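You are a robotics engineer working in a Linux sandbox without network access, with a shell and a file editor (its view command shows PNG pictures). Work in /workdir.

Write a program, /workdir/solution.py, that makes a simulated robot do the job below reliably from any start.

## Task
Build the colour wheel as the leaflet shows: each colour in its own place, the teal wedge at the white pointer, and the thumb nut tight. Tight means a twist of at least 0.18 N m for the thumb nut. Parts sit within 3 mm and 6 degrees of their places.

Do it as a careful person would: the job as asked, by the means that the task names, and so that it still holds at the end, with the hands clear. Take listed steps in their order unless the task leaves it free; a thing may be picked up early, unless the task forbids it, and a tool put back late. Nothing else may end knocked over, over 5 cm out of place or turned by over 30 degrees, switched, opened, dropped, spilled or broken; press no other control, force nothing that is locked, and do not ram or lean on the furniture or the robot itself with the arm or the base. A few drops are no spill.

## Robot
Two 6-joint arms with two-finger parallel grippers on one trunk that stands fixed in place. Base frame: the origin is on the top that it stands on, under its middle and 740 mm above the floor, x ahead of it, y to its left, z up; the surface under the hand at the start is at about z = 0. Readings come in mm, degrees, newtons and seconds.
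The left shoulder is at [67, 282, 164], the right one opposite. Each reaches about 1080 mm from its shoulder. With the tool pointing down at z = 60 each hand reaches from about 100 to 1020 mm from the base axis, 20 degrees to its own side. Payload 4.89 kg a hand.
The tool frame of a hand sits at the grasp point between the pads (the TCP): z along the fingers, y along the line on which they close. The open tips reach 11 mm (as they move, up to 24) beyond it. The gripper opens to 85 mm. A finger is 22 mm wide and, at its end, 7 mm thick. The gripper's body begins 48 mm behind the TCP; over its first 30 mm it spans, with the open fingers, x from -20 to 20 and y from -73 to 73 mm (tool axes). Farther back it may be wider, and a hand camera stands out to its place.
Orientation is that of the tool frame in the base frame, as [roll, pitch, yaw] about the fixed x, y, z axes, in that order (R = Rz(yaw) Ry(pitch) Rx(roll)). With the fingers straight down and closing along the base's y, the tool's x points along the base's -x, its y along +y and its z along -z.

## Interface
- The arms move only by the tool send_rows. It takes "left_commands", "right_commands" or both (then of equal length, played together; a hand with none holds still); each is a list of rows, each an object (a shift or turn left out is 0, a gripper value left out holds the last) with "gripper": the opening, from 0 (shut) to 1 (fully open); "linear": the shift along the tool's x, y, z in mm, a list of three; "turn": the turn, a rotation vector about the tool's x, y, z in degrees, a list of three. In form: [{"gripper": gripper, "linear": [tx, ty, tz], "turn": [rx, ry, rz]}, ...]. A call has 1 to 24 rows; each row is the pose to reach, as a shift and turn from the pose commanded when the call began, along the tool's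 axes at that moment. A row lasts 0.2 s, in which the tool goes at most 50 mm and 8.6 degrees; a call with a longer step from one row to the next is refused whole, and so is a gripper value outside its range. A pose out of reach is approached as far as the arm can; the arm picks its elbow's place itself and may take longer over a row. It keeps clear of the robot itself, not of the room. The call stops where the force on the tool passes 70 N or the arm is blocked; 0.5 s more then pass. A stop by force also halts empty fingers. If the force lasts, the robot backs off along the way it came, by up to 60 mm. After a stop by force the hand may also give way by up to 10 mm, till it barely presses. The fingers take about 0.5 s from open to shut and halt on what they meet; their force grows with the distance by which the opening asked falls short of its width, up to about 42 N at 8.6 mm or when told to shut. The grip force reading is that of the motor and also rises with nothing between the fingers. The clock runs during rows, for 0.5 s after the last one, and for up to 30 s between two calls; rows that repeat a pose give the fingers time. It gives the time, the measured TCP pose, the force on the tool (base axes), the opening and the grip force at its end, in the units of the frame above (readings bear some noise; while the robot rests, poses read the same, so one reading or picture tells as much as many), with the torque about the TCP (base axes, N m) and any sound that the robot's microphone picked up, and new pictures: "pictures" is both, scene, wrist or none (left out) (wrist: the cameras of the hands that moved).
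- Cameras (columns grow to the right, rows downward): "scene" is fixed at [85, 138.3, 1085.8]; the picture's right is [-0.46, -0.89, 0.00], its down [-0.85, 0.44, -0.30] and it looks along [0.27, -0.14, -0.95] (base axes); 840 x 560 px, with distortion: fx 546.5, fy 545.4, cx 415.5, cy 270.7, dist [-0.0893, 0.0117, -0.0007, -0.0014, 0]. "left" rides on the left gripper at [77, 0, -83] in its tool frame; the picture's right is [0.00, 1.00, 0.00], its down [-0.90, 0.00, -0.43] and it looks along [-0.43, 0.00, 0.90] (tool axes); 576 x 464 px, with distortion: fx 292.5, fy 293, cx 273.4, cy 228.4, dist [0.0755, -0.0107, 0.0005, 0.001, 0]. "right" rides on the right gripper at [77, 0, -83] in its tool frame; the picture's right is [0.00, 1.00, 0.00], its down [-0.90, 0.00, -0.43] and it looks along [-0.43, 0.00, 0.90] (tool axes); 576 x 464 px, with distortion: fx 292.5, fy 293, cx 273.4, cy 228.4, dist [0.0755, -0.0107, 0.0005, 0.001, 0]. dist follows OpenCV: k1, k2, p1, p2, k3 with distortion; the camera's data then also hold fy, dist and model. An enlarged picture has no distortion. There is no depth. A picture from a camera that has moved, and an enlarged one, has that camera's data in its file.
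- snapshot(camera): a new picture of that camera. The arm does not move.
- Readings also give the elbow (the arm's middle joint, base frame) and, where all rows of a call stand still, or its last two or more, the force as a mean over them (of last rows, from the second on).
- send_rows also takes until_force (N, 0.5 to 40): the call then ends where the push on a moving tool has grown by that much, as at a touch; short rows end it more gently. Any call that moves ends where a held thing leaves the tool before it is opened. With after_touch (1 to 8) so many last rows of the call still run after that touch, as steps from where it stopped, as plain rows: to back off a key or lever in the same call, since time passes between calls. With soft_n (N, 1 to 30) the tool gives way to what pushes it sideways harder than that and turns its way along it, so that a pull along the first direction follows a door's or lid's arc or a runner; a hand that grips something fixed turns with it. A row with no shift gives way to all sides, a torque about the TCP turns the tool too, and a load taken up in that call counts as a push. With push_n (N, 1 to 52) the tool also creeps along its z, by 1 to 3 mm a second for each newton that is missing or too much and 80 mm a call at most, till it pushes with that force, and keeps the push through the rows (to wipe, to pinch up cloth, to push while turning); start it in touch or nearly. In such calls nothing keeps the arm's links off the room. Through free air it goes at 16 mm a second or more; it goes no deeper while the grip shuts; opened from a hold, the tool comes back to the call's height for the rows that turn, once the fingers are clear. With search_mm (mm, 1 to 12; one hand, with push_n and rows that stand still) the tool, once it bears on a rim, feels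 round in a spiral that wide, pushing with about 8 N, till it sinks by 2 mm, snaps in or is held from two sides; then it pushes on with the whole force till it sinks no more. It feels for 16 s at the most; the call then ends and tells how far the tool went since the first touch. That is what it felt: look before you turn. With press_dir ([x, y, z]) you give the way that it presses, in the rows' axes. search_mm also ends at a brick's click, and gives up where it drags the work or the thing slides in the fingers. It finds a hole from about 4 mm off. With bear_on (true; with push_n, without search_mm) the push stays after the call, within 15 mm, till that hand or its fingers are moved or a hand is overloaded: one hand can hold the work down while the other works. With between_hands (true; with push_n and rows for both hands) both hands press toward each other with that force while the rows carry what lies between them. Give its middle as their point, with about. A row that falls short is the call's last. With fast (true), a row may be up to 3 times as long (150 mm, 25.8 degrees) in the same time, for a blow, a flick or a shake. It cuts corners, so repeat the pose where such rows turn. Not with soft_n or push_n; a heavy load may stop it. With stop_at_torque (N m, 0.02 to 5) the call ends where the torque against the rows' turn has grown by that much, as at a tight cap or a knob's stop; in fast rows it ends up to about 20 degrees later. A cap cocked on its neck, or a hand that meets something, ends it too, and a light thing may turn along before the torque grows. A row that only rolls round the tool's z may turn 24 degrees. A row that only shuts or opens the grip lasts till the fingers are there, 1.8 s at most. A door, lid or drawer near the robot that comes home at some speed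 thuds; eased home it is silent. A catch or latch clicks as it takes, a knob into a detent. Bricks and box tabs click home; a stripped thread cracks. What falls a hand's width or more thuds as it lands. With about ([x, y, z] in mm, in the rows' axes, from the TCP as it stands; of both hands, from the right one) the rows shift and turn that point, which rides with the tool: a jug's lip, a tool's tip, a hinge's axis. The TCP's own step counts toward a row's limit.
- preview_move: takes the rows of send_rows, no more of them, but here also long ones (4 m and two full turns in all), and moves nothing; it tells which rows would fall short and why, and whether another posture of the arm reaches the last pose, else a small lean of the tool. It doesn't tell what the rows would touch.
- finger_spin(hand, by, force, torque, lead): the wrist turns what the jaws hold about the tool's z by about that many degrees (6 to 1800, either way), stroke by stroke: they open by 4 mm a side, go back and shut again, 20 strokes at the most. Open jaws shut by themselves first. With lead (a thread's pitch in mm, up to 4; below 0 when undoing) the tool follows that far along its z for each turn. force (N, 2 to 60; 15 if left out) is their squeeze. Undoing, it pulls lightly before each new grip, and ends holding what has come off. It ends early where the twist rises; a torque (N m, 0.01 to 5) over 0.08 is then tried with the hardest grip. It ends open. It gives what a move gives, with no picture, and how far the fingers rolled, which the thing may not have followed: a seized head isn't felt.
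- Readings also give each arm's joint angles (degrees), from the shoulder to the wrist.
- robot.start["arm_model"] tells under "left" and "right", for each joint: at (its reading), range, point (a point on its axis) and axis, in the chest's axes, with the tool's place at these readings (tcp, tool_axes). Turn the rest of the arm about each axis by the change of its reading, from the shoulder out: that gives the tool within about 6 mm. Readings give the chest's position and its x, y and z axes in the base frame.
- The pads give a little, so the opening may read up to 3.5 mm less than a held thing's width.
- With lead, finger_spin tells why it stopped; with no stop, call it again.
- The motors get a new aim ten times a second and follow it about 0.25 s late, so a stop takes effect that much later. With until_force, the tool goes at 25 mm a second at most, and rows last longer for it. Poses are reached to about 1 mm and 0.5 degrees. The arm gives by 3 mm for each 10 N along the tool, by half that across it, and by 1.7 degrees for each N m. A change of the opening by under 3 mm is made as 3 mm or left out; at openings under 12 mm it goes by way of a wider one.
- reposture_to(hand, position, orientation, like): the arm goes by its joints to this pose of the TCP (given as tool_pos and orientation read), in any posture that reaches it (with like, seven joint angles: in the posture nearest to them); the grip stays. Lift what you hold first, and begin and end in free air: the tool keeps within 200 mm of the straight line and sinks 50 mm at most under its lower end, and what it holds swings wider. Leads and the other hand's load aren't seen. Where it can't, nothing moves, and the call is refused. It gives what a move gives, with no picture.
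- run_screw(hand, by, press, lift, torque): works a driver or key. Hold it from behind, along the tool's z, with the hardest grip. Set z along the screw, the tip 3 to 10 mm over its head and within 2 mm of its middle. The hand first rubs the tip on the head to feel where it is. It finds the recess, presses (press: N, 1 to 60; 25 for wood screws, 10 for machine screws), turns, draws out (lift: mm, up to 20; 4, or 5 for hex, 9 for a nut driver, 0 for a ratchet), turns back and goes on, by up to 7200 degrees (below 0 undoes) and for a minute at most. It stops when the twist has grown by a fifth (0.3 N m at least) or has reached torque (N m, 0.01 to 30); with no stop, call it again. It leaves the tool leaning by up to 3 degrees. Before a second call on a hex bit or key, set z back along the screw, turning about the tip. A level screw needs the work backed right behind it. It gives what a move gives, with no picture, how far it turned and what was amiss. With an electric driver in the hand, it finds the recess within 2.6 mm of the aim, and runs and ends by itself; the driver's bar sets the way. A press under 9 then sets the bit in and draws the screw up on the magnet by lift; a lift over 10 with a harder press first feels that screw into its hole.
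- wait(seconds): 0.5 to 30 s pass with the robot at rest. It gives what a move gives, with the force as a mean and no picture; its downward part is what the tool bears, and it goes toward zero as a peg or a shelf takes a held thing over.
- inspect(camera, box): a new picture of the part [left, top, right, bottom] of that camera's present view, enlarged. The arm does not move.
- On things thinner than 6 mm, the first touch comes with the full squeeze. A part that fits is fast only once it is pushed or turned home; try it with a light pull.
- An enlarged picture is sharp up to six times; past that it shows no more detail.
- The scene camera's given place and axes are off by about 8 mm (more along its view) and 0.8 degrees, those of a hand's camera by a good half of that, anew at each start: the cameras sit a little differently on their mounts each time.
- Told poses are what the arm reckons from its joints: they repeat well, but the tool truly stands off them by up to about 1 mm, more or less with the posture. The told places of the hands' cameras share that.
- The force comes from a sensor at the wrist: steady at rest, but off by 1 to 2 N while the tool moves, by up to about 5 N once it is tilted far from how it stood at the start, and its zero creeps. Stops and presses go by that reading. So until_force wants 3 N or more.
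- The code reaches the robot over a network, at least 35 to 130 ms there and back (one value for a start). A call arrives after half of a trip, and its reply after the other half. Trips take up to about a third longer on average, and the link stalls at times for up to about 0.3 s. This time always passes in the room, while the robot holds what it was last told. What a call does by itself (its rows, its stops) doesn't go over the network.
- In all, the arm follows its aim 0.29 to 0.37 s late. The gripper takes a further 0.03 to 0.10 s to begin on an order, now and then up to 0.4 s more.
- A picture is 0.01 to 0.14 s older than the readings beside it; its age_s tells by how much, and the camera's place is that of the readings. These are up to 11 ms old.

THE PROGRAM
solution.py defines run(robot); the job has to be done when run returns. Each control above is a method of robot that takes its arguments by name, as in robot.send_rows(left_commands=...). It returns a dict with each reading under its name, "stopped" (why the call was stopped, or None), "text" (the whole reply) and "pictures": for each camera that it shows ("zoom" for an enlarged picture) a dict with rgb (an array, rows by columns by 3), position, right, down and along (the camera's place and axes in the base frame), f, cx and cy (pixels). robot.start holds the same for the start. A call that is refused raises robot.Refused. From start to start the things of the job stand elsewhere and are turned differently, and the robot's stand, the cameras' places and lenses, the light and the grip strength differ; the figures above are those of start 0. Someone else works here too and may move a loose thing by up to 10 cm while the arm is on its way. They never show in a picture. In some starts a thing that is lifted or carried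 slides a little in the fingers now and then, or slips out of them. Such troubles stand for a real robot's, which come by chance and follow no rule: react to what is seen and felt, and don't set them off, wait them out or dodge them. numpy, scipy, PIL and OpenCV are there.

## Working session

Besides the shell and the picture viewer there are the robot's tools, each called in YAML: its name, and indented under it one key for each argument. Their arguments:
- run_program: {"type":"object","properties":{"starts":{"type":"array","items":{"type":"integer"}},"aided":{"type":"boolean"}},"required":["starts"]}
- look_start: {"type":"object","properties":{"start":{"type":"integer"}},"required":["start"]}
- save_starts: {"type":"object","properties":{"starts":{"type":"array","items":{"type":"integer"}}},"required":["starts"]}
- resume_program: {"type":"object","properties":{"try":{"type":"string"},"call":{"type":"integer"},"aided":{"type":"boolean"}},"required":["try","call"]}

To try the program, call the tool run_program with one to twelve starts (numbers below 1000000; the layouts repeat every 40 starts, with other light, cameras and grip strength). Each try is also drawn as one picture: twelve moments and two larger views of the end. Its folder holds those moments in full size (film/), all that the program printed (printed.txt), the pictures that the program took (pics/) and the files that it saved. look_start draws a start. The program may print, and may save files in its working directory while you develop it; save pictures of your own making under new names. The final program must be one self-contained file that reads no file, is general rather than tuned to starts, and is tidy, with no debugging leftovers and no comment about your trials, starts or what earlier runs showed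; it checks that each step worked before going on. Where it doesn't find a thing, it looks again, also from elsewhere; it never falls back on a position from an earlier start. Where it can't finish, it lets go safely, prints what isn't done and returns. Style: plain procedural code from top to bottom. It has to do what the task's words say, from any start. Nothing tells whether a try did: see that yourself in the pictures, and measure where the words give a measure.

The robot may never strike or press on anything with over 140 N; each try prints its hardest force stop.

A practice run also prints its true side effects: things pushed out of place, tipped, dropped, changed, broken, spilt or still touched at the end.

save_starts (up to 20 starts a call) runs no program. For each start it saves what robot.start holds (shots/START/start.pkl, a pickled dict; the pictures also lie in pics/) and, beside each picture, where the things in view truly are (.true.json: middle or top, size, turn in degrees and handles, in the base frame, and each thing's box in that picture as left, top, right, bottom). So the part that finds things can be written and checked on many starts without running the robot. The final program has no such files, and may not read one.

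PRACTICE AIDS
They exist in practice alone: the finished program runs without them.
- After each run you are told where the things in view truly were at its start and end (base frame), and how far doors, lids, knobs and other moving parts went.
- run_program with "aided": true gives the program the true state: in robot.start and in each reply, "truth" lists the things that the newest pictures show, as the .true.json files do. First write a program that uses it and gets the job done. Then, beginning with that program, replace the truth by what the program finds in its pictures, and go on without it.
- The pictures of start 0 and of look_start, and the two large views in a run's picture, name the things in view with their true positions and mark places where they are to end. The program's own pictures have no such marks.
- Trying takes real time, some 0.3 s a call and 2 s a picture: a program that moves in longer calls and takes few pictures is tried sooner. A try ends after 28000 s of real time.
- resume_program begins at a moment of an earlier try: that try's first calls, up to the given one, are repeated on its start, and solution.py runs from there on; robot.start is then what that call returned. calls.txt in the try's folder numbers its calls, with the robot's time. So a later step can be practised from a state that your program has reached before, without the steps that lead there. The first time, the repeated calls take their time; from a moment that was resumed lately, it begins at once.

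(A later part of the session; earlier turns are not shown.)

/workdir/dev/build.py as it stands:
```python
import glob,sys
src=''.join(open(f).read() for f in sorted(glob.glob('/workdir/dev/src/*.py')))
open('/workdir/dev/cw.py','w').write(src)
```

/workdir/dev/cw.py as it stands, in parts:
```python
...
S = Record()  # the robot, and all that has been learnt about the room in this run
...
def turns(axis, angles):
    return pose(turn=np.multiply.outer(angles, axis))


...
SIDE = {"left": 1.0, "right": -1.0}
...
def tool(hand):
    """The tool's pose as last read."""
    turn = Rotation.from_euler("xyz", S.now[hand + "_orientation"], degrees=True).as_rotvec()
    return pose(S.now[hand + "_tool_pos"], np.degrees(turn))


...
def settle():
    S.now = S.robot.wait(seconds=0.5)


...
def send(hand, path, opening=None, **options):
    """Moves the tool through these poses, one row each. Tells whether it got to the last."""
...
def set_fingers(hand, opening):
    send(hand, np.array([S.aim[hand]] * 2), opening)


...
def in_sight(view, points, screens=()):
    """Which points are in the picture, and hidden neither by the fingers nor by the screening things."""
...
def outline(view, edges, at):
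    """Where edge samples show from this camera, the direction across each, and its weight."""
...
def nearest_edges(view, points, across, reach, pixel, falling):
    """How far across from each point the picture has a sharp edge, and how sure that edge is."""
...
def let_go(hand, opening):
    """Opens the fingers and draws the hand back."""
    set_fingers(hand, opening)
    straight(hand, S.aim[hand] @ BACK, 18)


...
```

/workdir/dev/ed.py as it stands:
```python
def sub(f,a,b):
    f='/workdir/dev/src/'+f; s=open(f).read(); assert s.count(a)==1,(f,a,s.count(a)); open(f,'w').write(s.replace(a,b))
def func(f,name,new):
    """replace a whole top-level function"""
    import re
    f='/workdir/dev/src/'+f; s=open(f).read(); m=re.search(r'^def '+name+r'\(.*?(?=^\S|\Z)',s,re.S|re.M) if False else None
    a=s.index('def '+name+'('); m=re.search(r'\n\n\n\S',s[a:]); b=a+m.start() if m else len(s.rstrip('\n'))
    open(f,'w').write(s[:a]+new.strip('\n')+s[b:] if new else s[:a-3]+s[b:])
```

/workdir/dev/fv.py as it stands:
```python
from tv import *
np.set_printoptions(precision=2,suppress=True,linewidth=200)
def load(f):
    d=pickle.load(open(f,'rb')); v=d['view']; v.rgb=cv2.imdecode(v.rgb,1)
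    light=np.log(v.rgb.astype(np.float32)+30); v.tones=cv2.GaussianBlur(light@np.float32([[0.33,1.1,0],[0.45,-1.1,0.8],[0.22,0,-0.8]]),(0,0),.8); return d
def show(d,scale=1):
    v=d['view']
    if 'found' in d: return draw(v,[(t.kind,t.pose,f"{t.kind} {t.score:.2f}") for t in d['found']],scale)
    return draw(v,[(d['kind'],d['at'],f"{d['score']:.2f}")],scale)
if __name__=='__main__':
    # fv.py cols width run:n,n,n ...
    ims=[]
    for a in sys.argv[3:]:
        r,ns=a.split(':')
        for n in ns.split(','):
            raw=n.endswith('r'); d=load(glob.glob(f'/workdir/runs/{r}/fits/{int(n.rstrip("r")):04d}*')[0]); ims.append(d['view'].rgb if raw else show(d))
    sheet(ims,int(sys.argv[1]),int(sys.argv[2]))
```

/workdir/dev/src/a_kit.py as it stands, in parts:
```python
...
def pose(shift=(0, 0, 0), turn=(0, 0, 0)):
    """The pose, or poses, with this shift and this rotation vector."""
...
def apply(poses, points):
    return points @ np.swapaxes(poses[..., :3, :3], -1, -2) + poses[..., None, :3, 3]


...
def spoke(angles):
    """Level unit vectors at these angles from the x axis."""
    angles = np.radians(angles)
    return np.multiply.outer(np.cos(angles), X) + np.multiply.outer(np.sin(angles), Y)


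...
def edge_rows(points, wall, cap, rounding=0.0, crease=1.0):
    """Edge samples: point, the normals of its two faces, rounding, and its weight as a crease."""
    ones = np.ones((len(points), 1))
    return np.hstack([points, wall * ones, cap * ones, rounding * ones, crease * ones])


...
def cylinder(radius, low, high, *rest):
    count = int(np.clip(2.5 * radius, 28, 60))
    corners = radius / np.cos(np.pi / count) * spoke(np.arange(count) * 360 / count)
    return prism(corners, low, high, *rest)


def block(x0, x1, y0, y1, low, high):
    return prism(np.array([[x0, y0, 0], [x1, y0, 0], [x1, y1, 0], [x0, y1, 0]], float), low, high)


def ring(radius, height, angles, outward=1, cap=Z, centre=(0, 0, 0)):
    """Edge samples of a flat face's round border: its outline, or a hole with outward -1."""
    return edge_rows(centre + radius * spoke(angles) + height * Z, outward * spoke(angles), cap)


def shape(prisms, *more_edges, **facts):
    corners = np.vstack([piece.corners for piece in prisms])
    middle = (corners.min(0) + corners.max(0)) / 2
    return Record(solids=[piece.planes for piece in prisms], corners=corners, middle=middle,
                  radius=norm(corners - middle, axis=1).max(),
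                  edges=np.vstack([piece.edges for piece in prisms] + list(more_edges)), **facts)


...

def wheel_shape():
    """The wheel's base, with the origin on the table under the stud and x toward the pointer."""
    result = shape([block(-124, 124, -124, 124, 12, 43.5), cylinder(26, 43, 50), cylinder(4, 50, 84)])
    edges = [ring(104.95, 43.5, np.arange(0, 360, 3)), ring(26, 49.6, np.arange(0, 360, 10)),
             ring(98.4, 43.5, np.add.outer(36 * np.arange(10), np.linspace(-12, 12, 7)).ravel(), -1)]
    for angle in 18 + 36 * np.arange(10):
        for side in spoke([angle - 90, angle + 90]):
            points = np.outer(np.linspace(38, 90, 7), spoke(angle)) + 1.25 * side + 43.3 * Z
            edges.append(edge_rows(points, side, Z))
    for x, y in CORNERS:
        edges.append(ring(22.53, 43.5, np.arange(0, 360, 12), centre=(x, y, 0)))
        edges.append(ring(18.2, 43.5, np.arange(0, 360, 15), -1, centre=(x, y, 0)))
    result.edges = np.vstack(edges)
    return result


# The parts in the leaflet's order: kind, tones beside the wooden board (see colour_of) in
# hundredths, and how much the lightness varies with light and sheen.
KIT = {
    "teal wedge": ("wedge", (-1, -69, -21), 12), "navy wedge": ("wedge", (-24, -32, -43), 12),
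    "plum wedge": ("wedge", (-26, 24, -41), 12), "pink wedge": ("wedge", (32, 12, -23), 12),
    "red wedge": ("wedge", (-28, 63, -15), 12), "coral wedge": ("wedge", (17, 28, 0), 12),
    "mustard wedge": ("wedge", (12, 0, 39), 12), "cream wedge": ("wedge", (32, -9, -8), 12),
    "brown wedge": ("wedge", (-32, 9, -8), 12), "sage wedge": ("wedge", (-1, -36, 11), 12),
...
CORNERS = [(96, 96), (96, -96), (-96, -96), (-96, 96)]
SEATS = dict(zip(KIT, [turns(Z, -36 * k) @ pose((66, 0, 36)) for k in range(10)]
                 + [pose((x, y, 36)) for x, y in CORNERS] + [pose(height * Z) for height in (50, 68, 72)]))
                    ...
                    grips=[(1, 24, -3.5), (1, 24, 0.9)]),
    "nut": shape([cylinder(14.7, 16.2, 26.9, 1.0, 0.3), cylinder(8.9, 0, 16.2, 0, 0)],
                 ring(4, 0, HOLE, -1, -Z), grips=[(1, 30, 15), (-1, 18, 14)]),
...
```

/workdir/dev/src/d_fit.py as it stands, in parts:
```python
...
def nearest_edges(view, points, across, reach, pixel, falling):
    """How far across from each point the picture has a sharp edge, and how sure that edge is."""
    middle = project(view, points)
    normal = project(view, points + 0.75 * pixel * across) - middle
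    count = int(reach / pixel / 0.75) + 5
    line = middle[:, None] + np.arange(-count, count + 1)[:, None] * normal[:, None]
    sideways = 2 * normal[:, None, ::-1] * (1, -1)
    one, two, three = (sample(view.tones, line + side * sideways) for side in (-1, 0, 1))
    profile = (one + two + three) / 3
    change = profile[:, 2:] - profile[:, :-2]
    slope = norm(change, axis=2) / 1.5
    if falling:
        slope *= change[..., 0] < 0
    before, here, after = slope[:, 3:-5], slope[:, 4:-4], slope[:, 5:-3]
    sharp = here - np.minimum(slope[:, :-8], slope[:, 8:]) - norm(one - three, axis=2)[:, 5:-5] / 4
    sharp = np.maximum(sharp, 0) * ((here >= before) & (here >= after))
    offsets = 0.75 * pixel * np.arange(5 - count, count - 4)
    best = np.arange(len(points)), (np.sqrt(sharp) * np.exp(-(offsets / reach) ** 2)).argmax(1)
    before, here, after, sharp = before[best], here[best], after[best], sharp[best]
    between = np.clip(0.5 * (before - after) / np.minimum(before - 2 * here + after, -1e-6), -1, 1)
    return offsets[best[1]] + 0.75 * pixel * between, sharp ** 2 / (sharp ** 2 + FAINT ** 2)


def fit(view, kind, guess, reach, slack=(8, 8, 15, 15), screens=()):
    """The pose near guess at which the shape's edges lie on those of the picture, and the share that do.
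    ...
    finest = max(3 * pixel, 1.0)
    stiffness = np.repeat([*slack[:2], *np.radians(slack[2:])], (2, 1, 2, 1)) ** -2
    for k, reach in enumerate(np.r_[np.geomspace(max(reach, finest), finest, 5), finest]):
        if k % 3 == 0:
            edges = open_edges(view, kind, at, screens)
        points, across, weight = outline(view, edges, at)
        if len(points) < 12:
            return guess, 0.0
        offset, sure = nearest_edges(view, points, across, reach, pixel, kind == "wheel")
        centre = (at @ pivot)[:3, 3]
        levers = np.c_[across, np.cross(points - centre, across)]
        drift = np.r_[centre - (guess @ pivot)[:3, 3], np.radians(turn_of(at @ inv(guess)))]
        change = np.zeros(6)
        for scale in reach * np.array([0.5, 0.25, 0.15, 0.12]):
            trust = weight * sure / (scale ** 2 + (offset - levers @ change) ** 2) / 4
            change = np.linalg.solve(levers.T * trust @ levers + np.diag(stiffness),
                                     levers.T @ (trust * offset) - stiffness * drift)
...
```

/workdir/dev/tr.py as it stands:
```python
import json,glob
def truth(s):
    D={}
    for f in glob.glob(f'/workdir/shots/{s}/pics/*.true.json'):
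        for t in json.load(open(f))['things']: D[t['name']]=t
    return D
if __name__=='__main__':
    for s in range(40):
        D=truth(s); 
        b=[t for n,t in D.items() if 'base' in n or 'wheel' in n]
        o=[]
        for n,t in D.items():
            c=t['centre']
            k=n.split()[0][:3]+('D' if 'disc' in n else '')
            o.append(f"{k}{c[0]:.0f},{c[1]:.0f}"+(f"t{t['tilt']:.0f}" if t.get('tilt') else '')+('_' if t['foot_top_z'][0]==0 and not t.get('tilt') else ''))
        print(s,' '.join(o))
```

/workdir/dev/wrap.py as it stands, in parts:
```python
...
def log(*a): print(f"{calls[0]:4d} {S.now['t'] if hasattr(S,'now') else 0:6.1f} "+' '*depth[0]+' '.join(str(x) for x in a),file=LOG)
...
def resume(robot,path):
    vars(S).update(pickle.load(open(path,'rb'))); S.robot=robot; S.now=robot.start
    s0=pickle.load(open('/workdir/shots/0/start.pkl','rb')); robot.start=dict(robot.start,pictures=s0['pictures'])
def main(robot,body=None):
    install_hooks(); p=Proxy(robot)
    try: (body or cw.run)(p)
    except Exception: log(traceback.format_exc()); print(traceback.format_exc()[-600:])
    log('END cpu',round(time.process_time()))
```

```bash
cd /workdir; cut -c1-130 runs/018_start0/log.txt
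```

```text
   4  604.9 open Tz 0.005 [0.01, 0.0, 0.01, 0.0] F [-0.8, -1.0, 0.4] J6 -94.1 None
   9  610.9 shut Tz 0.01 [0.01, 0.01, 0.01, 0.01] F [-1.0, -0.6, 0.3] J6 -94.1 None
  14  616.6 1 Tz 0.105 [0.12, 0.1, 0.1, 0.1] F [-0.9, -0.8, 0.1] J6 -95.0 None
  19  622.4 1 Tz 0.11 [0.12, 0.11, 0.11, 0.1] F [-0.8, -0.9, 0.1] J6 -95.8 None
  24  628.1 1 Tz 0.122 [0.13, 0.13, 0.11, 0.12] F [-0.8, -0.9, 0.1] J6 -96.8 None
  29  633.8 2 Tz 0.143 [0.15, 0.15, 0.14, 0.13] F [-1.0, -0.7, -0.1] J6 -98.6 None
  34  639.5 2 Tz 0.188 [0.21, 0.19, 0.17, 0.18] F [-0.9, -0.2, 0.4] J6 -100.5 None
  39  645.3 3 Tz 0.19 [0.21, 0.19, 0.18, 0.18] F [-0.9, -0.6, 0.2] J6 -103.6 None
  44  651.0 3 Tz 0.22 [0.25, 0.23, 0.21, 0.19] F [-0.8, -1.1, 0.4] J6 -106.4 None
  49  656.8 5 Tz 0.212 [0.28, 0.21, 0.14, 0.22] F [-1.3, 0.0, 0.3] J6 -111.8 None
  54  662.7 5 Tz 0.23 [0.3, 0.27, 0.17, 0.18] F [-0.5, -1.5, 0.4] J6 -116.7 None
  59  668.4 5 Tz 0.267 [0.39, 0.29, 0.21, 0.18] F [-0.1, -1.1, 0.0] J6 -121.8 None
  64  674.2 5 Tz 0.322 [0.39, 0.33, 0.3, 0.27] F [-0.1, -0.9, 0.2] J6 -126.5 None
  69  679.9 -1 Tz 0.03 [0.01, 0.03, 0.04, 0.04] F [-1.4, -0.4, 0.4] J6 -126.0 None
  74  685.7 -1 Tz 0.008 [-0.02, 0.01, 0.02, 0.02] F [-1.5, -0.9, 0.4] J6 -125.0 None
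  79  691.4 -1 Tz 0.012 [-0.01, 0.02, 0.02, 0.02] F [-1.4, -0.8, 0.0] J6 -124.0 None
  84  697.1 -1 Tz 0.032 [-0.01, 0.05, 0.03, 0.06] F [-1.0, -1.0, 0.3] J6 -122.9 None
  89  702.9 -2 Tz 0.028 [-0.04, 0.05, 0.01, 0.09] F [-1.4, 0.0, 0.9] J6 -121.1 None
  94  708.6 -2 Tz -0.025 [-0.03, -0.04, -0.01, -0.02] F [-0.8, -1.2, 0.1] J6 -119.1 None
  99  714.5 -5 Tz -0.055 [0.01, -0.15, -0.08, 0.0] F [-1.5, -0.6, 0.2] J6 -114.3 None
 104  720.3 -5 Tz -0.028 [-0.06, -0.02, -0.02, -0.01] F [-1.3, -0.8, 0.3] J6 -108.9 None
 109  726.0 -5 Tz -0.05 [-0.08, -0.04, -0.04, -0.04] F [-0.5, -0.8, -0.1] J6 -104.1 None
 114  731.8 -5 Tz -0.042 [-0.06, -0.04, -0.04, -0.03] F [-0.6, -0.7, 0.3] J6 -99.0 None
 119  737.5 -5 Tz -0.035 [-0.05, -0.03, -0.03, -0.03] F [-1.0, -0.5, 0.7] J6 -94.2 None
 124  743.2 -5 Tz -0.03 [-0.04, -0.03, -0.02, -0.03] F [-0.8, -0.8, 0.5] J6 -89.1 None
 129  749.0 -5 Tz -0.012 [-0.02, -0.02, -0.01, 0.0] F [-1.2, -1.0, 0.4] J6 -84.2 None
 134  754.7 -5 Tz -0.01 [-0.01, -0.01, 0.0, -0.02] F [-1.0, -0.6, 0.3] J6 -79.1 None
 139  760.4 -5 Tz -0.01 [-0.01, -0.01, -0.01, -0.01] F [-1.4, -0.8, 0.5] J6 -74.4 None
 144  766.2 -5 Tz -0.025 [-0.03, -0.02, -0.03, -0.02] F [-1.7, -0.6, 0.3] J6 -69.3 None
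 149  771.9 -5 Tz -0.015 [-0.02, -0.02, -0.01, -0.01] F [-1.0, -1.0, 0.5] J6 -64.4 None
 154  777.6 -5 Tz 0.005 [-0.01, 0.0, 0.03, 0.0] F [0.1, -0.2, 0.7] J6 -59.4 None
 156  780.6 END cpu 1
```

```bash
cd /workdir; cat > solution.py <<'E'
import os,sys
os.environ.setdefault('OMP_NUM_THREADS','1'); os.environ.setdefault('OPENBLAS_NUM_THREADS','1')
sys.path.insert(0,'/workdir/dev')
import wrap, cw
from cw import *
def body(robot):
    wrap.resume(robot,'/workdir/runs/014_start0/ck_0243_tighten_thumb_nut.pkl')
    S.aim={h:tool(h) for h in SIDE}; h='left'; t=S.things['thumb nut']
    def say(s):
        T=S.now[h+'_wrist_torque'][2]; st=S.now['stopped']; j=S.now[h+'_joint angles'][-1]; F=S.now[h+'_force']
        r=robot.snapshot(camera=h); tr=r['truth']; tr=tr['things'] if isinstance(tr,dict) else tr
        if s=='open': wrap.log(tr)
        wrap.log(s,'Tz',T,'F',F,'J6',j,bool(st),{x['name'][:5]:x.get('yaw') for x in tr if x['name'][:4] in('thum','teal','navy','hub ','stee')})
    def turn(d,n,**k): cw.send(h,S.aim[h]@turns(Z,d*np.arange(1,n+1)),**k)
    say('open')
    for target in .25,.35,.5,.7:
        cw.set_fingers(h,0); say('shut')
        for k in range(3): turn(1,1); say('+1')
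        S.now=robot.send_rows(left_commands=[{'turn':[0,0,1.5*(i+1)]} for i in range(24)],stop_at_torque=target-S.now[h+'_wrist_torque'][2]); S.aim[h]=tool(h); say(f'to {target}')
        settle(); say('wait')
        cw.set_fingers(h,44); say('released'); S.now=robot.wait(seconds=8); say('later')
        turn(-7,3)
    cw.let_go(h,50)
def run(robot): wrap.main(robot,body)
E
```

```text
(no output)
```

resume_program:
  try: "014_start0"
  call: 246
  aided: true

```text
start 0: the program ran to its end; ended at 606 s after 10 calls; force stops 0; side effects: cw nut is still touched; picture: runs/019_start0/film.png
truly, at the start (base frame, mm): teal wedge middle [167.0, -248.0, 16.0], turned -100.0 degrees; navy wedge middle [226.0, 247.0, 28.0], turned 128.0 degrees; plum wedge middle [358.0, -244.0, 28.0], turned -110.0 degrees; pink wedge middle [362.0, 230.0, 28.0], turned 90.0 degrees; red wedge middle [185.0, -154.0, 21.0], turned -174.0 degrees; coral wedge middle [458.0, 230.0, 28.0], turned -90.0 degrees; mustard wedge middle [358.0, -151.0, 28.0], turned -65.0 degrees; cream wedge middle [212.0, 347.0, 28.0], turned 95.0 degrees; brown wedge middle [462.0, -150.0, 28.0], turned 90.0 degrees; sage wedge middle [358.0, 325.0, 28.0], turned -80.0 degrees; white sample disc middle [316.0, 480.0, 18.0], turned 171.0 degrees; grey sample disc middle [194.0, 438.0, 18.0], turned -33.0 degrees; black sample disc middle [445.0, 420.0, 23.0], turned -90.0 degrees; gold sample disc middle [460.0, 325.0, 23.0], turned -90.0 degrees; hub plate middle [465.0, -260.0, 21.0], turned -90.0 degrees; steel washer middle [330.0, -345.0, 22.0], turned -90.0 degrees
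truly, at the end (base frame, mm): teal wedge middle [417.0, 41.0, 51.0], turned -90.0 degrees; navy wedge middle [403.0, 4.0, 52.0], turned -126.0 degrees; plum wedge middle [358.0, -244.0, 28.0], turned -110.0 degrees; pink wedge middle [363.0, 230.0, 28.0], turned 90.0 degrees; red wedge middle [184.0, -154.0, 21.0], turned -173.0 degrees; mustard wedge middle [358.0, -151.0, 28.0], turned -65.0 degrees; cream wedge middle [213.0, 347.0, 28.0], turned 95.0 degrees; brown wedge middle [463.0, -150.0, 28.0], turned 90.0 degrees; white sample disc middle [449.0, 138.0, 47.0], turned 83.0 degrees; grey sample disc middle [193.0, 438.0, 18.0], turned -33.0 degrees; black sample disc middle [445.0, 420.0, 23.0], turned -90.0 degrees; gold sample disc middle [460.0, 325.0, 23.0], turned -90.0 degrees; hub plate middle [352.0, 42.0, 58.0], turned -60.0 degrees; steel washer middle [352.0, 41.0, 69.0], turned -41.0 degrees; thumb nut middle [353.0, 42.0, 85.0], turned -28.0 degrees; colour wheel base middle [353.0, 42.0, 48.0], turned -90.0 degrees
=[{'turn':[0,0,1.5*(i+1)]} for i in range(24)],stop_at_torque=target-S.now[h+'_wrist_torque'][2]); S.aim[h]=tool(h); say(f'to {target}')
          ~~~~~~~~~~~~~~~^^^^^^^^^^^^^^^^^^^^^^^^^^^^^^^^^^^^^^^^^^^^^^^^^^^^^^^^^^^^^^^^^^^^^^^^^^^^^^^^^^^^^^^^^^^^^^^^^^^^^^^^^^^^^^^
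  File "/workdir/dev/wrap.py", line 27, in g
    r=f(**kw); calls[0]+=1
           ~~~~~~~~~~~~^^
Refused: -0.03999999999999998 is not a number from 0.02 to 5
```

```bash
cd /workdir; cut -c1-330 runs/019_start0/log.txt | head -8; sed -i "s/stop_at_torque=target-S.now\[h+'_wrist_torque'\]\[2\]/stop_at_torque=max(.05,target-S.now[h+'_wrist_torque'][2])/; s/for target in .25,.35,.5,.7/for target in .3,.4,.5,.7/" solution.py
```

```text
   1  600.4 [{'name': 'teal wedge', 'centre': [417.0, 41.0, 51.0], 'size': [57.0, 69.0, 31.0], 'yaw': -90.0, 'tilt': 0, 'foot_top_z': [36.0, 67.0]}, {'name': 'navy wedge', 'centre': [403.0, 4.0, 52.0], 'size': [57.0, 69.0, 31.0], 'yaw': -126.0, 'tilt': 0, 'foot_top_z': [36.0, 67.0]}, {'name': 'plum wedge', 'centre': [358.0, -244
   1  600.4 open Tz 0.01 F [-1.1, -0.9, 0.4] J6 -94.1 True {'teal ': -90.0, 'navy ': -126.0, 'hub p': -60.0, 'steel': -40.0, 'thumb': -26.0}
   3  602.2 shut Tz 0.03 F [-1.0, -0.6, 0.3] J6 -94.1 False {'teal ': -90.0, 'navy ': -126.0, 'hub p': -60.0, 'steel': -40.0, 'thumb': -26.0}
   5  603.3 +1 Tz 0.22 F [-1.0, -0.7, 0.5] J6 -94.7 False {'teal ': -90.0, 'navy ': -126.0, 'hub p': -60.0, 'steel': -40.0, 'thumb': -26.0}
   7  604.5 +1 Tz 0.23 F [-0.6, -1.2, 0.2] J6 -95.5 False {'teal ': -90.0, 'navy ': -126.0, 'hub p': -60.0, 'steel': -40.0, 'thumb': -27.0}
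   9  605.7 +1 Tz 0.29 F [-0.9, -1.4, 0.2] J6 -96.6 False {'teal ': -90.0, 'navy ': -126.0, 'hub p': -60.0, 'steel': -41.0, 'thumb': -28.0}
   9  605.7 Traceback (most recent call last):
  File "/workdir/dev/wrap.py", line 87, in main
```

resume_program:
  try: "014_start0"
  call: 246
  aided: true

```text
start 0: the program ran to its end; ended at 689 s after 71 calls; force stops 0; side effects: none; picture: runs/020_start0/film.png
truly, at the start (base frame, mm): teal wedge middle [167.0, -248.0, 16.0], turned -100.0 degrees; navy wedge middle [226.0, 247.0, 28.0], turned 128.0 degrees; plum wedge middle [358.0, -244.0, 28.0], turned -110.0 degrees; pink wedge middle [362.0, 230.0, 28.0], turned 90.0 degrees; red wedge middle [185.0, -154.0, 21.0], turned -174.0 degrees; coral wedge middle [458.0, 230.0, 28.0], turned -90.0 degrees; mustard wedge middle [358.0, -151.0, 28.0], turned -65.0 degrees; cream wedge middle [212.0, 347.0, 28.0], turned 95.0 degrees; brown wedge middle [462.0, -150.0, 28.0], turned 90.0 degrees; sage wedge middle [358.0, 325.0, 28.0], turned -80.0 degrees; white sample disc middle [316.0, 480.0, 18.0], turned 171.0 degrees; grey sample disc middle [194.0, 438.0, 18.0], turned -33.0 degrees; black sample disc middle [445.0, 420.0, 23.0], turned -90.0 degrees; gold sample disc middle [460.0, 325.0, 23.0], turned -90.0 degrees; hub plate middle [465.0, -260.0, 21.0], turned -90.0 degrees; steel washer middle [330.0, -345.0, 22.0], turned -90.0 degrees
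truly, at the end (base frame, mm): teal wedge middle [416.0, 41.0, 51.0], turned -90.0 degrees; navy wedge middle [403.0, 4.0, 52.0], turned -126.0 degrees; plum wedge middle [358.0, -244.0, 28.0], turned -110.0 degrees; pink wedge middle [363.0, 230.0, 28.0], turned 90.0 degrees; red wedge middle [184.0, -154.0, 21.0], turned -173.0 degrees; mustard wedge middle [358.0, -151.0, 28.0], turned -65.0 degrees; cream wedge middle [213.0, 347.0, 28.0], turned 95.0 degrees; brown wedge middle [463.0, -150.0, 28.0], turned 90.0 degrees; sage wedge middle [358.0, 325.0, 28.0], turned -80.0 degrees; grey sample disc middle [193.0, 438.0, 18.0], turned -33.0 degrees; black sample disc middle [445.0, 420.0, 23.0], turned -90.0 degrees; hub plate middle [352.0, 42.0, 58.0], turned -61.0 degrees; steel washer middle [352.0, 41.0, 69.0], turned -41.0 degrees; thumb nut middle [352.0, 42.0, 85.0], turned -44.0 degrees; colour wheel base middle [352.0, 42.0, 48.0], turned -90.0 degrees; colour work board middle [360.0, 40.0, 12.0], turned -90.0 degrees
```

```bash
cd /workdir; cut -c1-330 runs/020_start0/log.txt | tail -n +2 | sed "s/'teal ': //; s/'navy ': //" | cut -c1-140
```

```text
   1  600.4 open Tz 0.01 F [-1.1, -0.9, 0.4] J6 -94.1 True {-90.0, -126.0, 'hub p': -60.0, 'steel': -40.0, 'thumb': -26.0}
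   3  602.2 shut Tz 0.03 F [-1.0, -0.8, 0.5] J6 -94.1 False {-90.0, -126.0, 'hub p': -60.0, 'steel': -40.0, 'thumb': -26.0}
   5  603.3 +1 Tz 0.23 F [-1.0, -0.9, 0.6] J6 -94.7 False {-90.0, -126.0, 'hub p': -60.0, 'steel': -40.0, 'thumb': -26.0}
   7  604.5 +1 Tz 0.21 F [-1.0, -0.9, 0.2] J6 -95.5 False {-90.0, -126.0, 'hub p': -60.0, 'steel': -41.0, 'thumb': -27.0}
   9  605.6 +1 Tz 0.28 F [-0.8, -1.0, 0.5] J6 -96.4 False {-90.0, -126.0, 'hub p': -60.0, 'steel': -41.0, 'thumb': -28.0}
  10  605.6 ! send_rows stopped in row 2 (left hand): the torque grew by the amount asked; the commanded pose is now the measured one |  F [
  11  606.8 to 0.3 Tz -0.21 F [-1.1, -0.2, 0.8] J6 -97.4 True {-90.0, -126.0, 'hub p': -60.0, 'steel': -41.0, 'thumb': -28.0}
  13  608.1 wait Tz -0.03 F [-1.0, -0.7, 0.6] J6 -96.9 False {-90.0, -126.0, 'hub p': -60.0, 'steel': -41.0, 'thumb': -28.0}
  15  609.6 released Tz 0.02 F [-1.1, -0.4, 0.4] J6 -96.9 False {-90.0, -126.0, 'hub p': -60.0, 'steel': -41.0, 'thumb': -28.0}
  17  618.5 later Tz 0.01 F [-0.9, -0.5, 0.3] J6 -96.9 False {-90.0, -126.0, 'hub p': -60.0, 'steel': -41.0, 'thumb': -28.0}
  20  621.4 shut Tz 0.04 F [-1.6, 0.0, 0.8] J6 -75.8 False {-90.0, -126.0, 'hub p': -60.0, 'steel': -41.0, 'thumb': -28.0}
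  22  622.6 +1 Tz 0.27 F [-0.8, -0.7, 0.3] J6 -76.3 False {-90.0, -126.0, 'hub p': -60.0, 'steel': -41.0, 'thumb': -29.0}
  24  623.8 +1 Tz 0.34 F [-0.9, -0.8, 0.3] J6 -77.5 False {-90.0, -126.0, 'hub p': -60.0, 'steel': -41.0, 'thumb': -30.0}
  26  624.9 +1 Tz 0.3 F [-0.9, -0.8, 0.0] J6 -78.2 False {-90.0, -126.0, 'hub p': -60.0, 'steel': -41.0, 'thumb': -30.0}
  27  624.9 ! send_rows stopped in row 2 (left hand): the torque grew by the amount asked; the commanded pose is now the measured one |  F [
  28  626.1 to 0.4 Tz -0.14 F [-0.5, -0.9, -0.1] J6 -79.0 True {-90.0, -126.0, 'hub p': -60.0, 'steel': -41.0, 'thumb': -31.0}
  30  627.4 wait Tz -0.01 F [-0.9, -0.7, 0.1] J6 -78.7 False {-90.0, -126.0, 'hub p': -60.0, 'steel': -41.0, 'thumb': -31.0}
  32  628.9 released Tz 0.01 F [-1.1, -0.7, 0.0] J6 -78.7 False {-90.0, -126.0, 'hub p': -60.0, 'steel': -41.0, 'thumb': -31.0}
  34  637.7 later Tz 0.01 F [-0.9, -0.8, -0.1] J6 -78.7 False {-90.0, -126.0, 'hub p': -60.0, 'steel': -41.0, 'thumb': -31.0}
  37  640.7 shut Tz 0.03 F [-1.8, -0.1, 0.5] J6 -57.6 False {-90.0, -126.0, 'hub p': -60.0, 'steel': -41.0, 'thumb': -31.0}
  39  641.9 +1 Tz 0.28 F [-0.8, -0.4, 0.4] J6 -58.1 False {-90.0, -126.0, 'hub p': -60.0, 'steel': -41.0, 'thumb': -31.0}
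  41  643.0 +1 Tz 0.3 F [-0.6, -0.9, 0.2] J6 -59.2 False {-90.0, -126.0, 'hub p': -60.0, 'steel': -41.0, 'thumb': -32.0}
  43  644.2 +1 Tz 0.33 F [-0.6, -0.8, 0.3] J6 -60.1 False {-90.0, -126.0, 'hub p': -60.0, 'steel': -41.0, 'thumb': -33.0}
  44  644.2 ! send_rows stopped in row 11 (left hand): the torque grew by the amount asked; the commanded pose is now the measured one |  F 
  45  647.1 to 0.5 Tz -0.17 F [-1.0, 0.0, 0.3] J6 -73.6 True {-90.0, -126.0, 'hub p': -60.0, 'steel': -41.0, 'thumb': -34.0}
  47  648.3 wait Tz 0.0 F [-1.0, -0.5, -0.2] J6 -73.1 False {-90.0, -126.0, 'hub p': -60.0, 'steel': -41.0, 'thumb': -34.0}
  49  650.3 released Tz 0.02 F [-1.2, -0.6, -0.3] J6 -73.1 False {-90.0, -126.0, 'hub p': -60.0, 'steel': -41.0, 'thumb': -34.0}
  51  659.0 later Tz 0.02 F [-1.0, -0.6, -0.3] J6 -73.1 False {-90.0, -126.0, 'hub p': -60.0, 'steel': -41.0, 'thumb': -34.0}
  54  662.0 shut Tz 0.01 F [-1.5, 0.0, 0.3] J6 -52.0 False {-90.0, -126.0, 'hub p': -60.0, 'steel': -41.0, 'thumb': -34.0}
  56  663.2 +1 Tz 0.29 F [-1.1, -0.5, 0.0] J6 -52.5 False {-90.0, -126.0, 'hub p': -60.0, 'steel': -41.0, 'thumb': -34.0}
  58  664.3 +1 Tz 0.34 F [-1.1, -0.6, 0.3] J6 -53.2 False {-90.0, -126.0, 'hub p': -60.0, 'steel': -41.0, 'thumb': -35.0}
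  60  665.5 +1 Tz 0.39 F [-1.1, -0.9, 0.2] J6 -54.2 False {-90.0, -126.0, 'hub p': -60.0, 'steel': -41.0, 'thumb': -36.0}
  61  665.5 ! send_rows stopped in row 22 (left hand): the torque grew by the amount asked; the commanded pose is now the measured one |  F 
  62  672.9 to 0.7 Tz 0.0 F [-0.9, -0.5, 0.3] J6 -85.7 True {-90.0, -126.0, 'hub p': -61.0, 'steel': -41.0, 'thumb': -44.0}
  64  674.2 wait Tz 0.08 F [-0.7, -0.8, 0.3] J6 -85.4 False {-90.0, -126.0, 'hub p': -61.0, 'steel': -41.0, 'thumb': -44.0}
  66  675.7 released Tz 0.01 F [-0.9, -0.4, 0.6] J6 -85.4 False {-90.0, -126.0, 'hub p': -61.0, 'steel': -41.0, 'thumb': -44.0}
  68  684.5 later Tz 0.01 F [-0.8, -0.6, 0.4] J6 -85.4 False {-90.0, -126.0, 'hub p': -61.0, 'steel': -41.0, 'thumb': -44.0}
  71  689.1 END cpu 2
```

```bash
cd /workdir/dev; export OMP_NUM_THREADS=1 OPENBLAS_NUM_THREADS=1; cat > mv.py <<'E'
from fv import *
from tr import truth
def tname(n): return {'washer':'steel washer'}.get(n,n.replace(' disc',' sample disc'))
for r in sorted(sum([glob.glob('/workdir/runs/'+p+'*') for p in sys.argv[1:]],[])):
    s=int(r.split('start')[1]); T=truth(s%40); seen=set(); out=[]
    for f in sorted(glob.glob(r+'/fits/*pick*')):
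        d=pickle.load(open(f,'rb')); n=d['name']
        if n in seen or tname(n) not in T: continue
        seen.add(n); e=(apply(d['at'],SHAPES[d['kind']].middle)[0]-T[tname(n)]['centre'])[:2]
        if norm(e)>9: out.append((n,e.round()))
    print(r[-14:],len(seen),out)
E
python3 mv.py 011 012 014; cat > cs.py <<'E'
from fv import *
S.pointer=1
R={}
def add(k,s): R.setdefault(k,[]).append(s)
def test(v,kind,seat,scr):
    at,s=fit(v,kind,seat,1.5,(1.0,0.3,0.5,1.5),scr); return s,norm((at-seat)[:3,3])
for f in sorted(glob.glob('/workdir/runs/01[124]*/fits/*check_seat*')):
    d=load(f); v=d['view']; kind=d['kind']; seat=d['guess']; scr=d['a'][-1]
    if not isinstance(scr,list): continue
    s,e=test(v,kind,seat,scr); add((kind,'ok'),s)
    if s<.5 or e>1.5: print(f[14:],kind,round(s,2),round(e,1),round(d['score'],2))
    add((kind,'z4'),test(v,kind,pose(-4*Z)@seat,scr)[0]); add((kind,'z7'),test(v,kind,pose(-7.5*Z)@seat,scr)[0])
    if kind=='wedge':
        add((kind,'tiltx'),test(v,kind,seat@pose(-3*Z)@turns(X,8),scr)[0]); add((kind,'tilty'),test(v,kind,seat@pose(-3*Z)@turns(Y,6),scr)[0])
        W=seat@inv(SEATS[d['name']]); k=list(KIT).index(d['name'])
        if k<9: add((kind,'empty'),test(v,kind,W@SEATS[list(KIT)[k+1]],scr)[0])
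for k,v in sorted(R.items()): print(k,len(v),np.percentile(v,[0,10,50,90,100]).round(2))
E
python3 cs.py
```

```text
uns/011_start0 3 []
uns/011_start3 3 []
uns/012_start0 9 []
ns/012_start10 15 []
ns/012_start13 13 []
uns/012_start2 16 []
ns/012_start20 10 []
ns/012_start34 12 []
uns/012_start7 11 []
uns/012_start9 9 []
uns/014_start0 5 []
uns/014_start1 5 []
ns/014_start10 5 []
ns/014_start13 5 []
uns/014_start2 6 []
ns/014_start34 5 []
014_start0/fits/0050_check_seat.pkl nut 0.7 2.1 0.65
014_start1/fits/0050_check_seat.pkl nut 0.35 0.8 0.5
014_start10/fits/0050_check_seat.pkl nut 0.36 0.4 0.46
014_start34/fits/0053_check_seat.pkl nut 0.75 1.8 0.61
('disc', 'ok') 18 [0.69 0.71 0.75 0.79 0.8 ]
('disc', 'z4') 18 [0.16 0.16 0.18 0.22 0.29]
('disc', 'z7') 18 [0.08 0.1  0.13 0.16 0.19]
('hub', 'ok') 8 [0.78 0.79 0.8  0.81 0.83]
('hub', 'z4') 8 [0.25 0.27 0.3  0.47 0.5 ]
('hub', 'z7') 8 [0.12 0.13 0.14 0.18 0.19]
('nut', 'ok') 4 [0.35 0.36 0.53 0.74 0.75]
('nut', 'z4') 4 [0.22 0.31 0.55 0.63 0.64]
('nut', 'z7') 4 [0.22 0.28 0.45 0.52 0.54]
('washer', 'ok') 7 [0.84 0.84 0.88 0.95 0.96]
('washer', 'z4') 7 [0. 0. 0. 0. 0.]
('washer', 'z7') 7 [0. 0. 0. 0. 0.]
('wedge', 'empty') 89 [0.07 0.14 0.21 0.37 0.5 ]
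('wedge', 'ok') 95 [0.52 0.62 0.71 0.8  0.87]
('wedge', 'tiltx') 95 [0.07 0.11 0.19 0.32 0.46]
('wedge', 'tilty') 95 [0.07 0.22 0.47 0.59 0.72]
('wedge', 'z4') 95 [0.08 0.21 0.39 0.52 0.64]
('wedge', 'z7') 95 [0.09 0.13 0.21 0.47 0.76]
```

```bash
cd /workdir/dev; export OMP_NUM_THREADS=1 OPENBLAS_NUM_THREADS=1; grep -h "see_wheel wheel" ../runs/012*/log.txt ../runs/014*/log.txt | grep -o " s[01]\.[0-9]*" | tr -d ' s' | sort -n | awk '{a[NR]=$1} END{print NR,a[1],a[2],a[int(NR*.02)],a[int(NR*.1)],a[int(NR/2)]}'; grep -h "see_held [a-z]* s" ../runs/012*/log.txt ../runs/014*/log.txt | grep -v "fit  see" | awk '{for(i=1;i<=NF;i++) if($i=="see_held") print $(i+1), substr($(i+2),2)}' | sort | awk '{k=$1; n[k]++; v[k,n[k]]=$2} END{for(k in n) print k,n[k],v[k,1],v[k,int(n[k]*.05)+1],v[k,int(n[k]/2)]}'; grep -n "wheel_for\|S.wheel" src/*.py | cut -c1-150; cp -r src src_v1
```

```text
844 0.37 0.38 0.46 0.63 0.87
wedge 537 0.33 0.56 0.70
washer 22 0.80 0.81 0.86
nut 10 0.75 0.75 0.82
hub 18 0.72 0.72 0.81
disc 229 0.61 0.70 0.80
src/b_arm.py:73:    if S.wheel is None:
src/b_arm.py:75:    local = apply(inv(S.wheel.pose), points)
src/d_fit.py:185:    off_board = depth_outside(BOARD[:4], apply(inv(S.wheel.pose), centre))[0]
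src/d_fit.py:206:    board = apply(S.wheel.pose, board)
src/d_fit.py:244:    x, y, _ = apply(inv(S.wheel.pose), point)[0]
src/e_search.py:27:            S.wheel = S.things["wheel"] = Record(kind="wheel", pose=pose(at[:3, 3] * (1, 1, 0), yaw_of(at) * Z))
src/e_search.py:45:        view = look(apply(S.wheel.pose, 44 * Z)[0], 290, 340, [hand], wrist)
src/e_search.py:46:        at = view and find_wheel(view, yaw_of(S.wheel.pose) + np.array([-1.5, 0, 1.5]))
src/e_search.py:61:    values = least_squares(misfit, np.r_[np.zeros(6), S.wheel.pose[:3, 3], turn_of(S.wheel.pose)]).x
src/e_search.py:62:    S.skew[hand], S.wheel_for[hand] = pose(values[:3], values[3:6]), pose(values[6:9], values[9:])
src/e_search.py:64:    S.wheel.pose = S.wheel_for[S.hands[0]]
src/e_search.py:81:    return apply(S.wheel.pose, np.array([(x, y, 20) for y in ys for x in xs]))
src/e_search.py:98:    from_wheel = np.abs(apply(inv(S.wheel.pose), target)[0, :2]).max() - 124
src/f_handling.py:52:                   for other in S.things.values() if other is not thing and other is not S.wheel] or [99], axis=0)
src/f_handling.py:80:            goals = (S.wheel_for[hand] @ seat_of(name))[None] if tilt is None else rests(hand, thing, tilt)
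src/f_handling.py:175:    screens = [thing for thing in S.things.values() if thing is not S.wheel]
src/f_handling.py:176:    at, score = fit(photograph(hand), "wheel", S.wheel_for[hand], 2.5, (1.5, 1.5, 0.1, 0.3), screens)
src/f_handling.py:178:        S.wheel_for[hand] = pose(at[:3, 3], yaw_of(at) * Z)
src/f_handling.py:216:    goals = S.wheel_for[hand] @ (seat[None] if thing.kind == "wedge" else seat @ SPINS)
src/f_handling.py:220:    seat = inv(S.wheel_for[hand]) @ goal
src/f_handling.py:223:        feel(hand, up(entry + 7.5) @ S.wheel_for[hand] @ seat @ inv(thing.held), 5)
src/f_handling.py:227:        goal = S.wheel_for[hand] @ seat @ inv(thing.held)
src/f_handling.py:241:    thing.pose = seat = S.wheel_for[hand] @ seat_of(name)
src/g_job.py:49:    S.wheel, S.wheel_for, S.pointer, S.hands, S.things = None, {}, 0.0, [], {}
```

```bash
cd /workdir/dev; export OMP_NUM_THREADS=1 OPENBLAS_NUM_THREADS=1; grep "see_wheel wheel s0.[34]" ../runs/012*/log.txt | sed -E 's/.*runs\/([^/]*)\/log.txt: */\1 /; s/  +/ /g' | awk 'NR%3==1' | cut -c1-120; A=$(grep "see_wheel wheel s0.[34]" ../runs/012*/log.txt | sed -E 's/.*runs\/([^/]*)\/log.txt:.*fit ([0-9]+) .*/\1:\2/' | awk 'NR%6==1' | head -4); echo $A; python3 fv.py 2 640 $A
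```

```text
012_start13 1086 1249.1 fit 269 see_wheel wheel s0.47 d [ 0.44 -1.57 -0.19] r [ 0.1 0. -0. ]
012_start13 1338 1508.0 fit 327 see_wheel wheel s0.46 d [ 0.47 -1.35 -0.21] r [ 0. -0. 0.]
012_start13 1364 1530.1 fit 333 see_wheel wheel s0.47 d [ 0.69 -2.11 -0.14] r [ 0. -0. 0.1]
012_start13 1411 1581.8 fit 344 see_wheel wheel s0.38 d [ 0.62 -1.44 -0.44] r [ 0. -0. 0.1]
012_start13 1463 1637.6 fit 355 see_wheel wheel s0.47 d [ 0.71 -0.69 -0.33] r [ 0. 0. -0.]
012_start13 1485 1655.9 fit 361 see_wheel wheel s0.41 d [ 0.81 -1.55 -0.04] r [ 0. -0. 0.2]
012_start13 1541 1714.7 fit 374 see_wheel wheel s0.37 d [ 0.75 -1.7 -0.01] r [ 0. -0. 0.2]
012_start13:269 012_start13:333 012_start13:355 012_start13:374
```

View /workdir/dev/a.png

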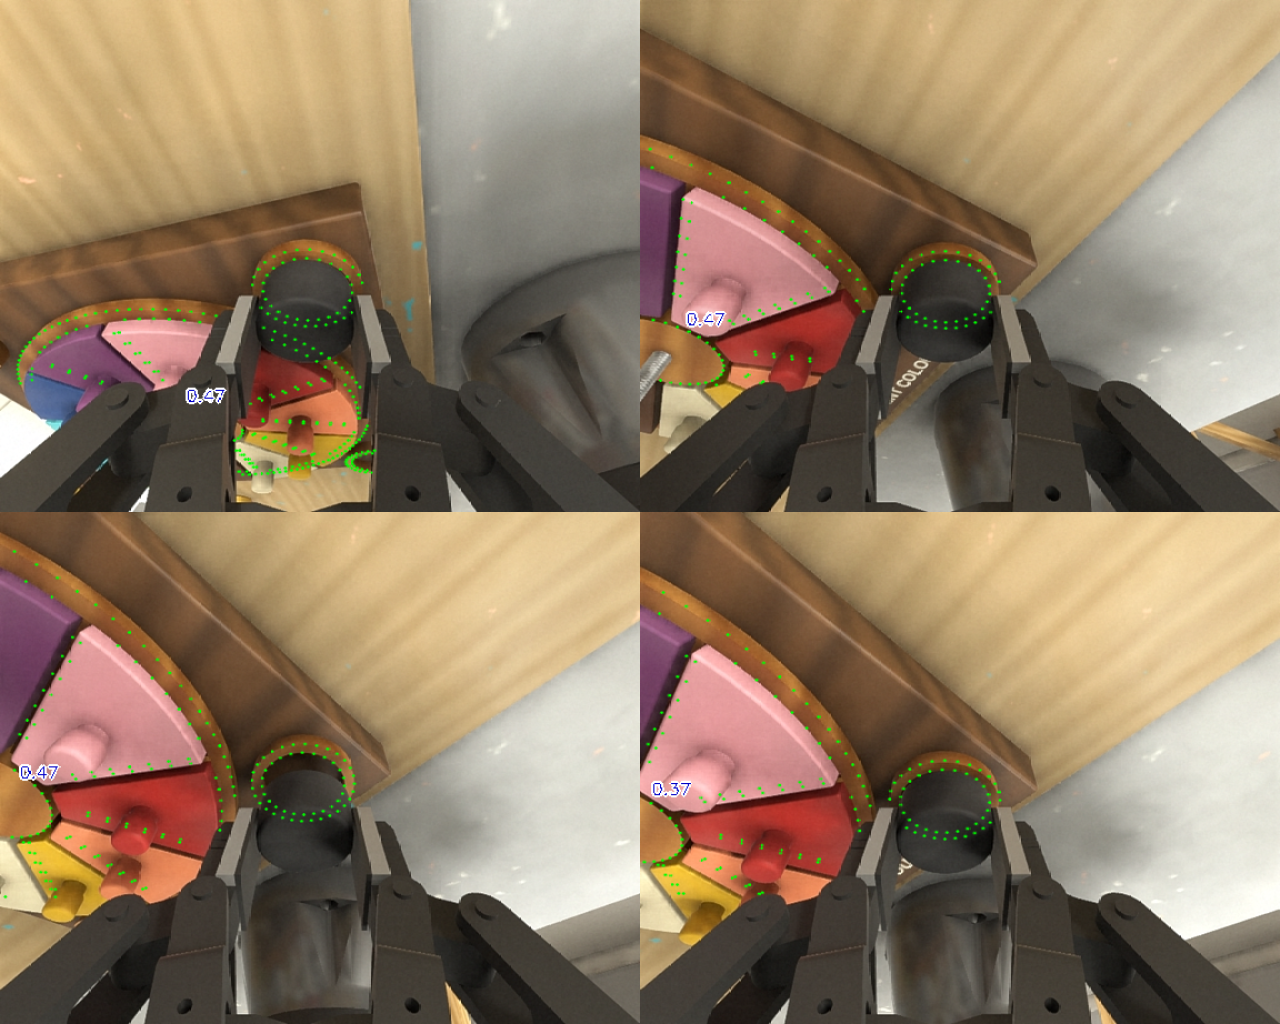

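```bash
cd /workdir/dev; export OMP_NUM_THREADS=1 OPENBLAS_NUM_THREADS=1; cat > pl.py <<'E'
from fv import *
# measure plate edges
R=[]
fs=sorted(glob.glob('/workdir/runs/014*/fits/*see_wheel*'))[::2]
def plate(h,top,rnd):
    t=np.linspace(-112,112,29); e=[]
    for a in 0,90,180,270:
        e.append(edge_rows(h*spoke(a)+np.outer(t,spoke(a+90))+top*Z,spoke(a),Z,rnd,0))
    return np.vstack(e)
for f in fs:
    d=load(f); v=d['view']; at=d['at']
    if d['score']<.8: continue
    E=plate(124,36,0); E=E[in_sight(v,apply(at,E[:,:3]),[t for t in d['a'][-1]]+[Record(kind='wheel',pose=at@pose((0,0,0)))][:0])]
    if not len(E): continue
    p,a,w=outline(v,E,at)
    if not len(p): continue
    px=norm(p-v.camera[:3,3],axis=1).mean()/v.f
    off,sure=nearest_edges(v,p,-a,4,px,True)
    for ai,o,s,pi in zip(a,-off,sure,p):
        if s>.9: R.append((np.hypot(*ai[:2]),ai[2],o,np.degrees(np.arctan2(ai[1],ai[0]))))
R=np.array(R); print(len(R))
for lo in np.arange(0,1,.1):
    m=(R[:,1]>=lo)&(R[:,1]<lo+.1)
    if m.sum()>5: print(round(lo,1),m.sum(),np.percentile(R[m,2],[10,50,90]).round(2))
A=np.c_[R[:,0],R[:,1],np.ones(len(R))]
x=least_squares(lambda x:A@x-R[:,2],np.zeros(3),loss='cauchy',f_scale=.3).x; print(x,np.percentile(np.abs(A@x-R[:,2]),[50,80,95]))
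E
python3 pl.py
```

```text
1850
0.0 7 [-3.02  2.33  3.66]
0.1 37 [0.61 1.14 3.55]
0.2 193 [-0.66  0.67  2.9 ]
0.3 416 [0.01 0.48 0.72]
0.4 203 [-0.3   0.11  0.52]
0.5 191 [-0.36  0.13  0.46]
0.6 503 [-0.54  0.1   0.37]
0.7 280 [-1.72  0.05  0.22]
0.8 20 [-0.09  0.1   0.76]
[-3.03 -3.    4.32] [0.16 0.45 2.7 ]
```

```bash
cd /workdir/dev; export OMP_NUM_THREADS=1 OPENBLAS_NUM_THREADS=1; cat > pl2.py <<'E'
from fv import *
fs=[f for f in sorted(glob.glob('/workdir/runs/012*/fits/*see_wheel*'))[::3]]
dice=np.random.default_rng(0); R={}
for f in fs:
    d=pickle.load(open(f,'rb')); kind=KIT[d['name']][0]
    if kind=='wedge' and dice.random()>.2: continue
    d=load(f); v=d['view']; scr=d['a'][-1]; seatp=SEATS[d['name']][:3,3]
    res=[fit(v,'wheel',pose((*(2*spoke(a)[:2]),0))@d['at'],3,(1.5,1.5,.1,.3),scr) for a in range(0,360,72)]
    P=np.array([apply(at,seatp)[0] for at,s in res]); best=P[np.argmax([s for _,s in res])]
    R.setdefault(kind,[]).append((norm((P-best)[:,:2],axis=1).max(),min(s for _,s in res),max(s for _,s in res),norm((best-apply(d['at'],seatp)[0])[:2])))
for k,v in R.items():
    v=np.array(v); print(k,len(v),'scatter',np.percentile(v[:,0],[50,80,95,100]).round(2),'minscore',np.percentile(v[:,1],[0,10,50]).round(2),'maxscore',np.percentile(v[:,2],[0,10,50]).round(2),'vs old',np.percentile(v[:,3],[50,90,100]).round(2))
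E
python3 pl2.py; python3 - <<'E'
from ed import *
func('a_kit.py','wheel_shape','''
def wheel_shape():
    """The wheel's base, with the origin on the table under the stud and x toward the pointer."""
    result = shape([block(-125, 125, -125, 125, 12, 37), cylinder(105, 36, 43.5), cylinder(26, 43, 50), cylinder(4, 50, 84)]
                   + [block(x - 20, x + 20, y - 20, y + 20, 36, 43.5) for x, y in CORNERS])
    edges = [ring(104.95, 43.5, np.arange(0, 360, 3)), ring(26, 49.6, np.arange(0, 360, 10)),
             ring(98.4, 43.5, np.add.outer(36 * np.arange(10), np.linspace(-12, 12, 7)).ravel(), -1)]
    for angle in 18 + 36 * np.arange(10):
        for side in spoke([angle - 90, angle + 90]):
            points = np.outer(np.linspace(38, 90, 7), spoke(angle)) + 1.25 * side + 43.3 * Z
            edges.append(edge_rows(points, side, Z))
    for side, (x, y) in zip(spoke([0, 90, 180, 270]), CORNERS):
        points = np.outer(np.linspace(-115, 115, 36), np.cross(Z, side)) + 125.3 * side + 37.3 * Z
        edges.append(edge_rows(points, side, Z, 4.3, 0))
        edges.append(ring(22.53, 43.5, np.arange(0, 360, 12), centre=(x, y, 0)))
        edges.append(ring(18.2, 43.5, np.arange(0, 360, 15), -1, centre=(x, y, 0)))
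    result.edges = np.vstack(edges)
    return result
''')
sub('d_fit.py','''    slope = norm(change, axis=2) / 1.5
    if falling:
        slope *= change[..., 0] < 0
''','''    slope = norm(change, axis=2) / 1.5
    slope[falling] *= change[falling, :, 0] < 0
''')
sub('d_fit.py','''    """How far across from each point the picture has a sharp edge, and how sure that edge is."""''','''    """How far across from each point the picture has a sharp edge, and how sure that edge is.

    At the points marked as falling, only an edge that is darker on its outer side counts.
    """''')
sub('d_fit.py','''pixel, kind == "wheel")''','''pixel, (kind == "wheel") & (points[:, 2] > 40))''')
sub('a_kit.py','cylinder(14.7, 16.2,','cylinder(14.64, 16.2,')
E
python3 build.py; python3 pl2.py
```

```text
wedge 34 scatter [0.02 0.03 0.04 0.04] minscore [0.74 0.79 0.87] maxscore [0.75 0.79 0.87] vs old [0.01 0.03 0.04]
disc 67 scatter [0.25 1.2  3.1  4.07] minscore [0.29 0.38 0.64] maxscore [0.45 0.51 0.7 ] vs old [0.08 1.05 3.14]
hub 2 scatter [0.04 0.04 0.04 0.04] minscore [0.7  0.7  0.74] maxscore [0.7  0.71 0.75] vs old [0.04 0.05 0.06]
washer 3 scatter [0.04 0.04 0.05 0.05] minscore [0.64 0.65 0.71] maxscore [0.64 0.66 0.72] vs old [0.05 0.05 0.06]
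wedge 34 scatter [0.02 0.03 0.03 0.04] minscore [0.75 0.8  0.85] maxscore [0.75 0.8  0.86] vs old [0.03 0.05 0.08]
disc 67 scatter [0.18 1.29 3.14 3.93] minscore [0.28 0.38 0.65] maxscore [0.45 0.51 0.69] vs old [0.14 1.05 3.25]
hub 2 scatter [0.03 0.03 0.04 0.04] minscore [0.76 0.76 0.8 ] maxscore [0.76 0.77 0.81] vs old [0.06 0.07 0.07]
washer 3 scatter [0.03 0.04 0.04 0.04] minscore [0.7  0.7  0.72] maxscore [0.7  0.71 0.74] vs old [0.05 0.07 0.08]
```

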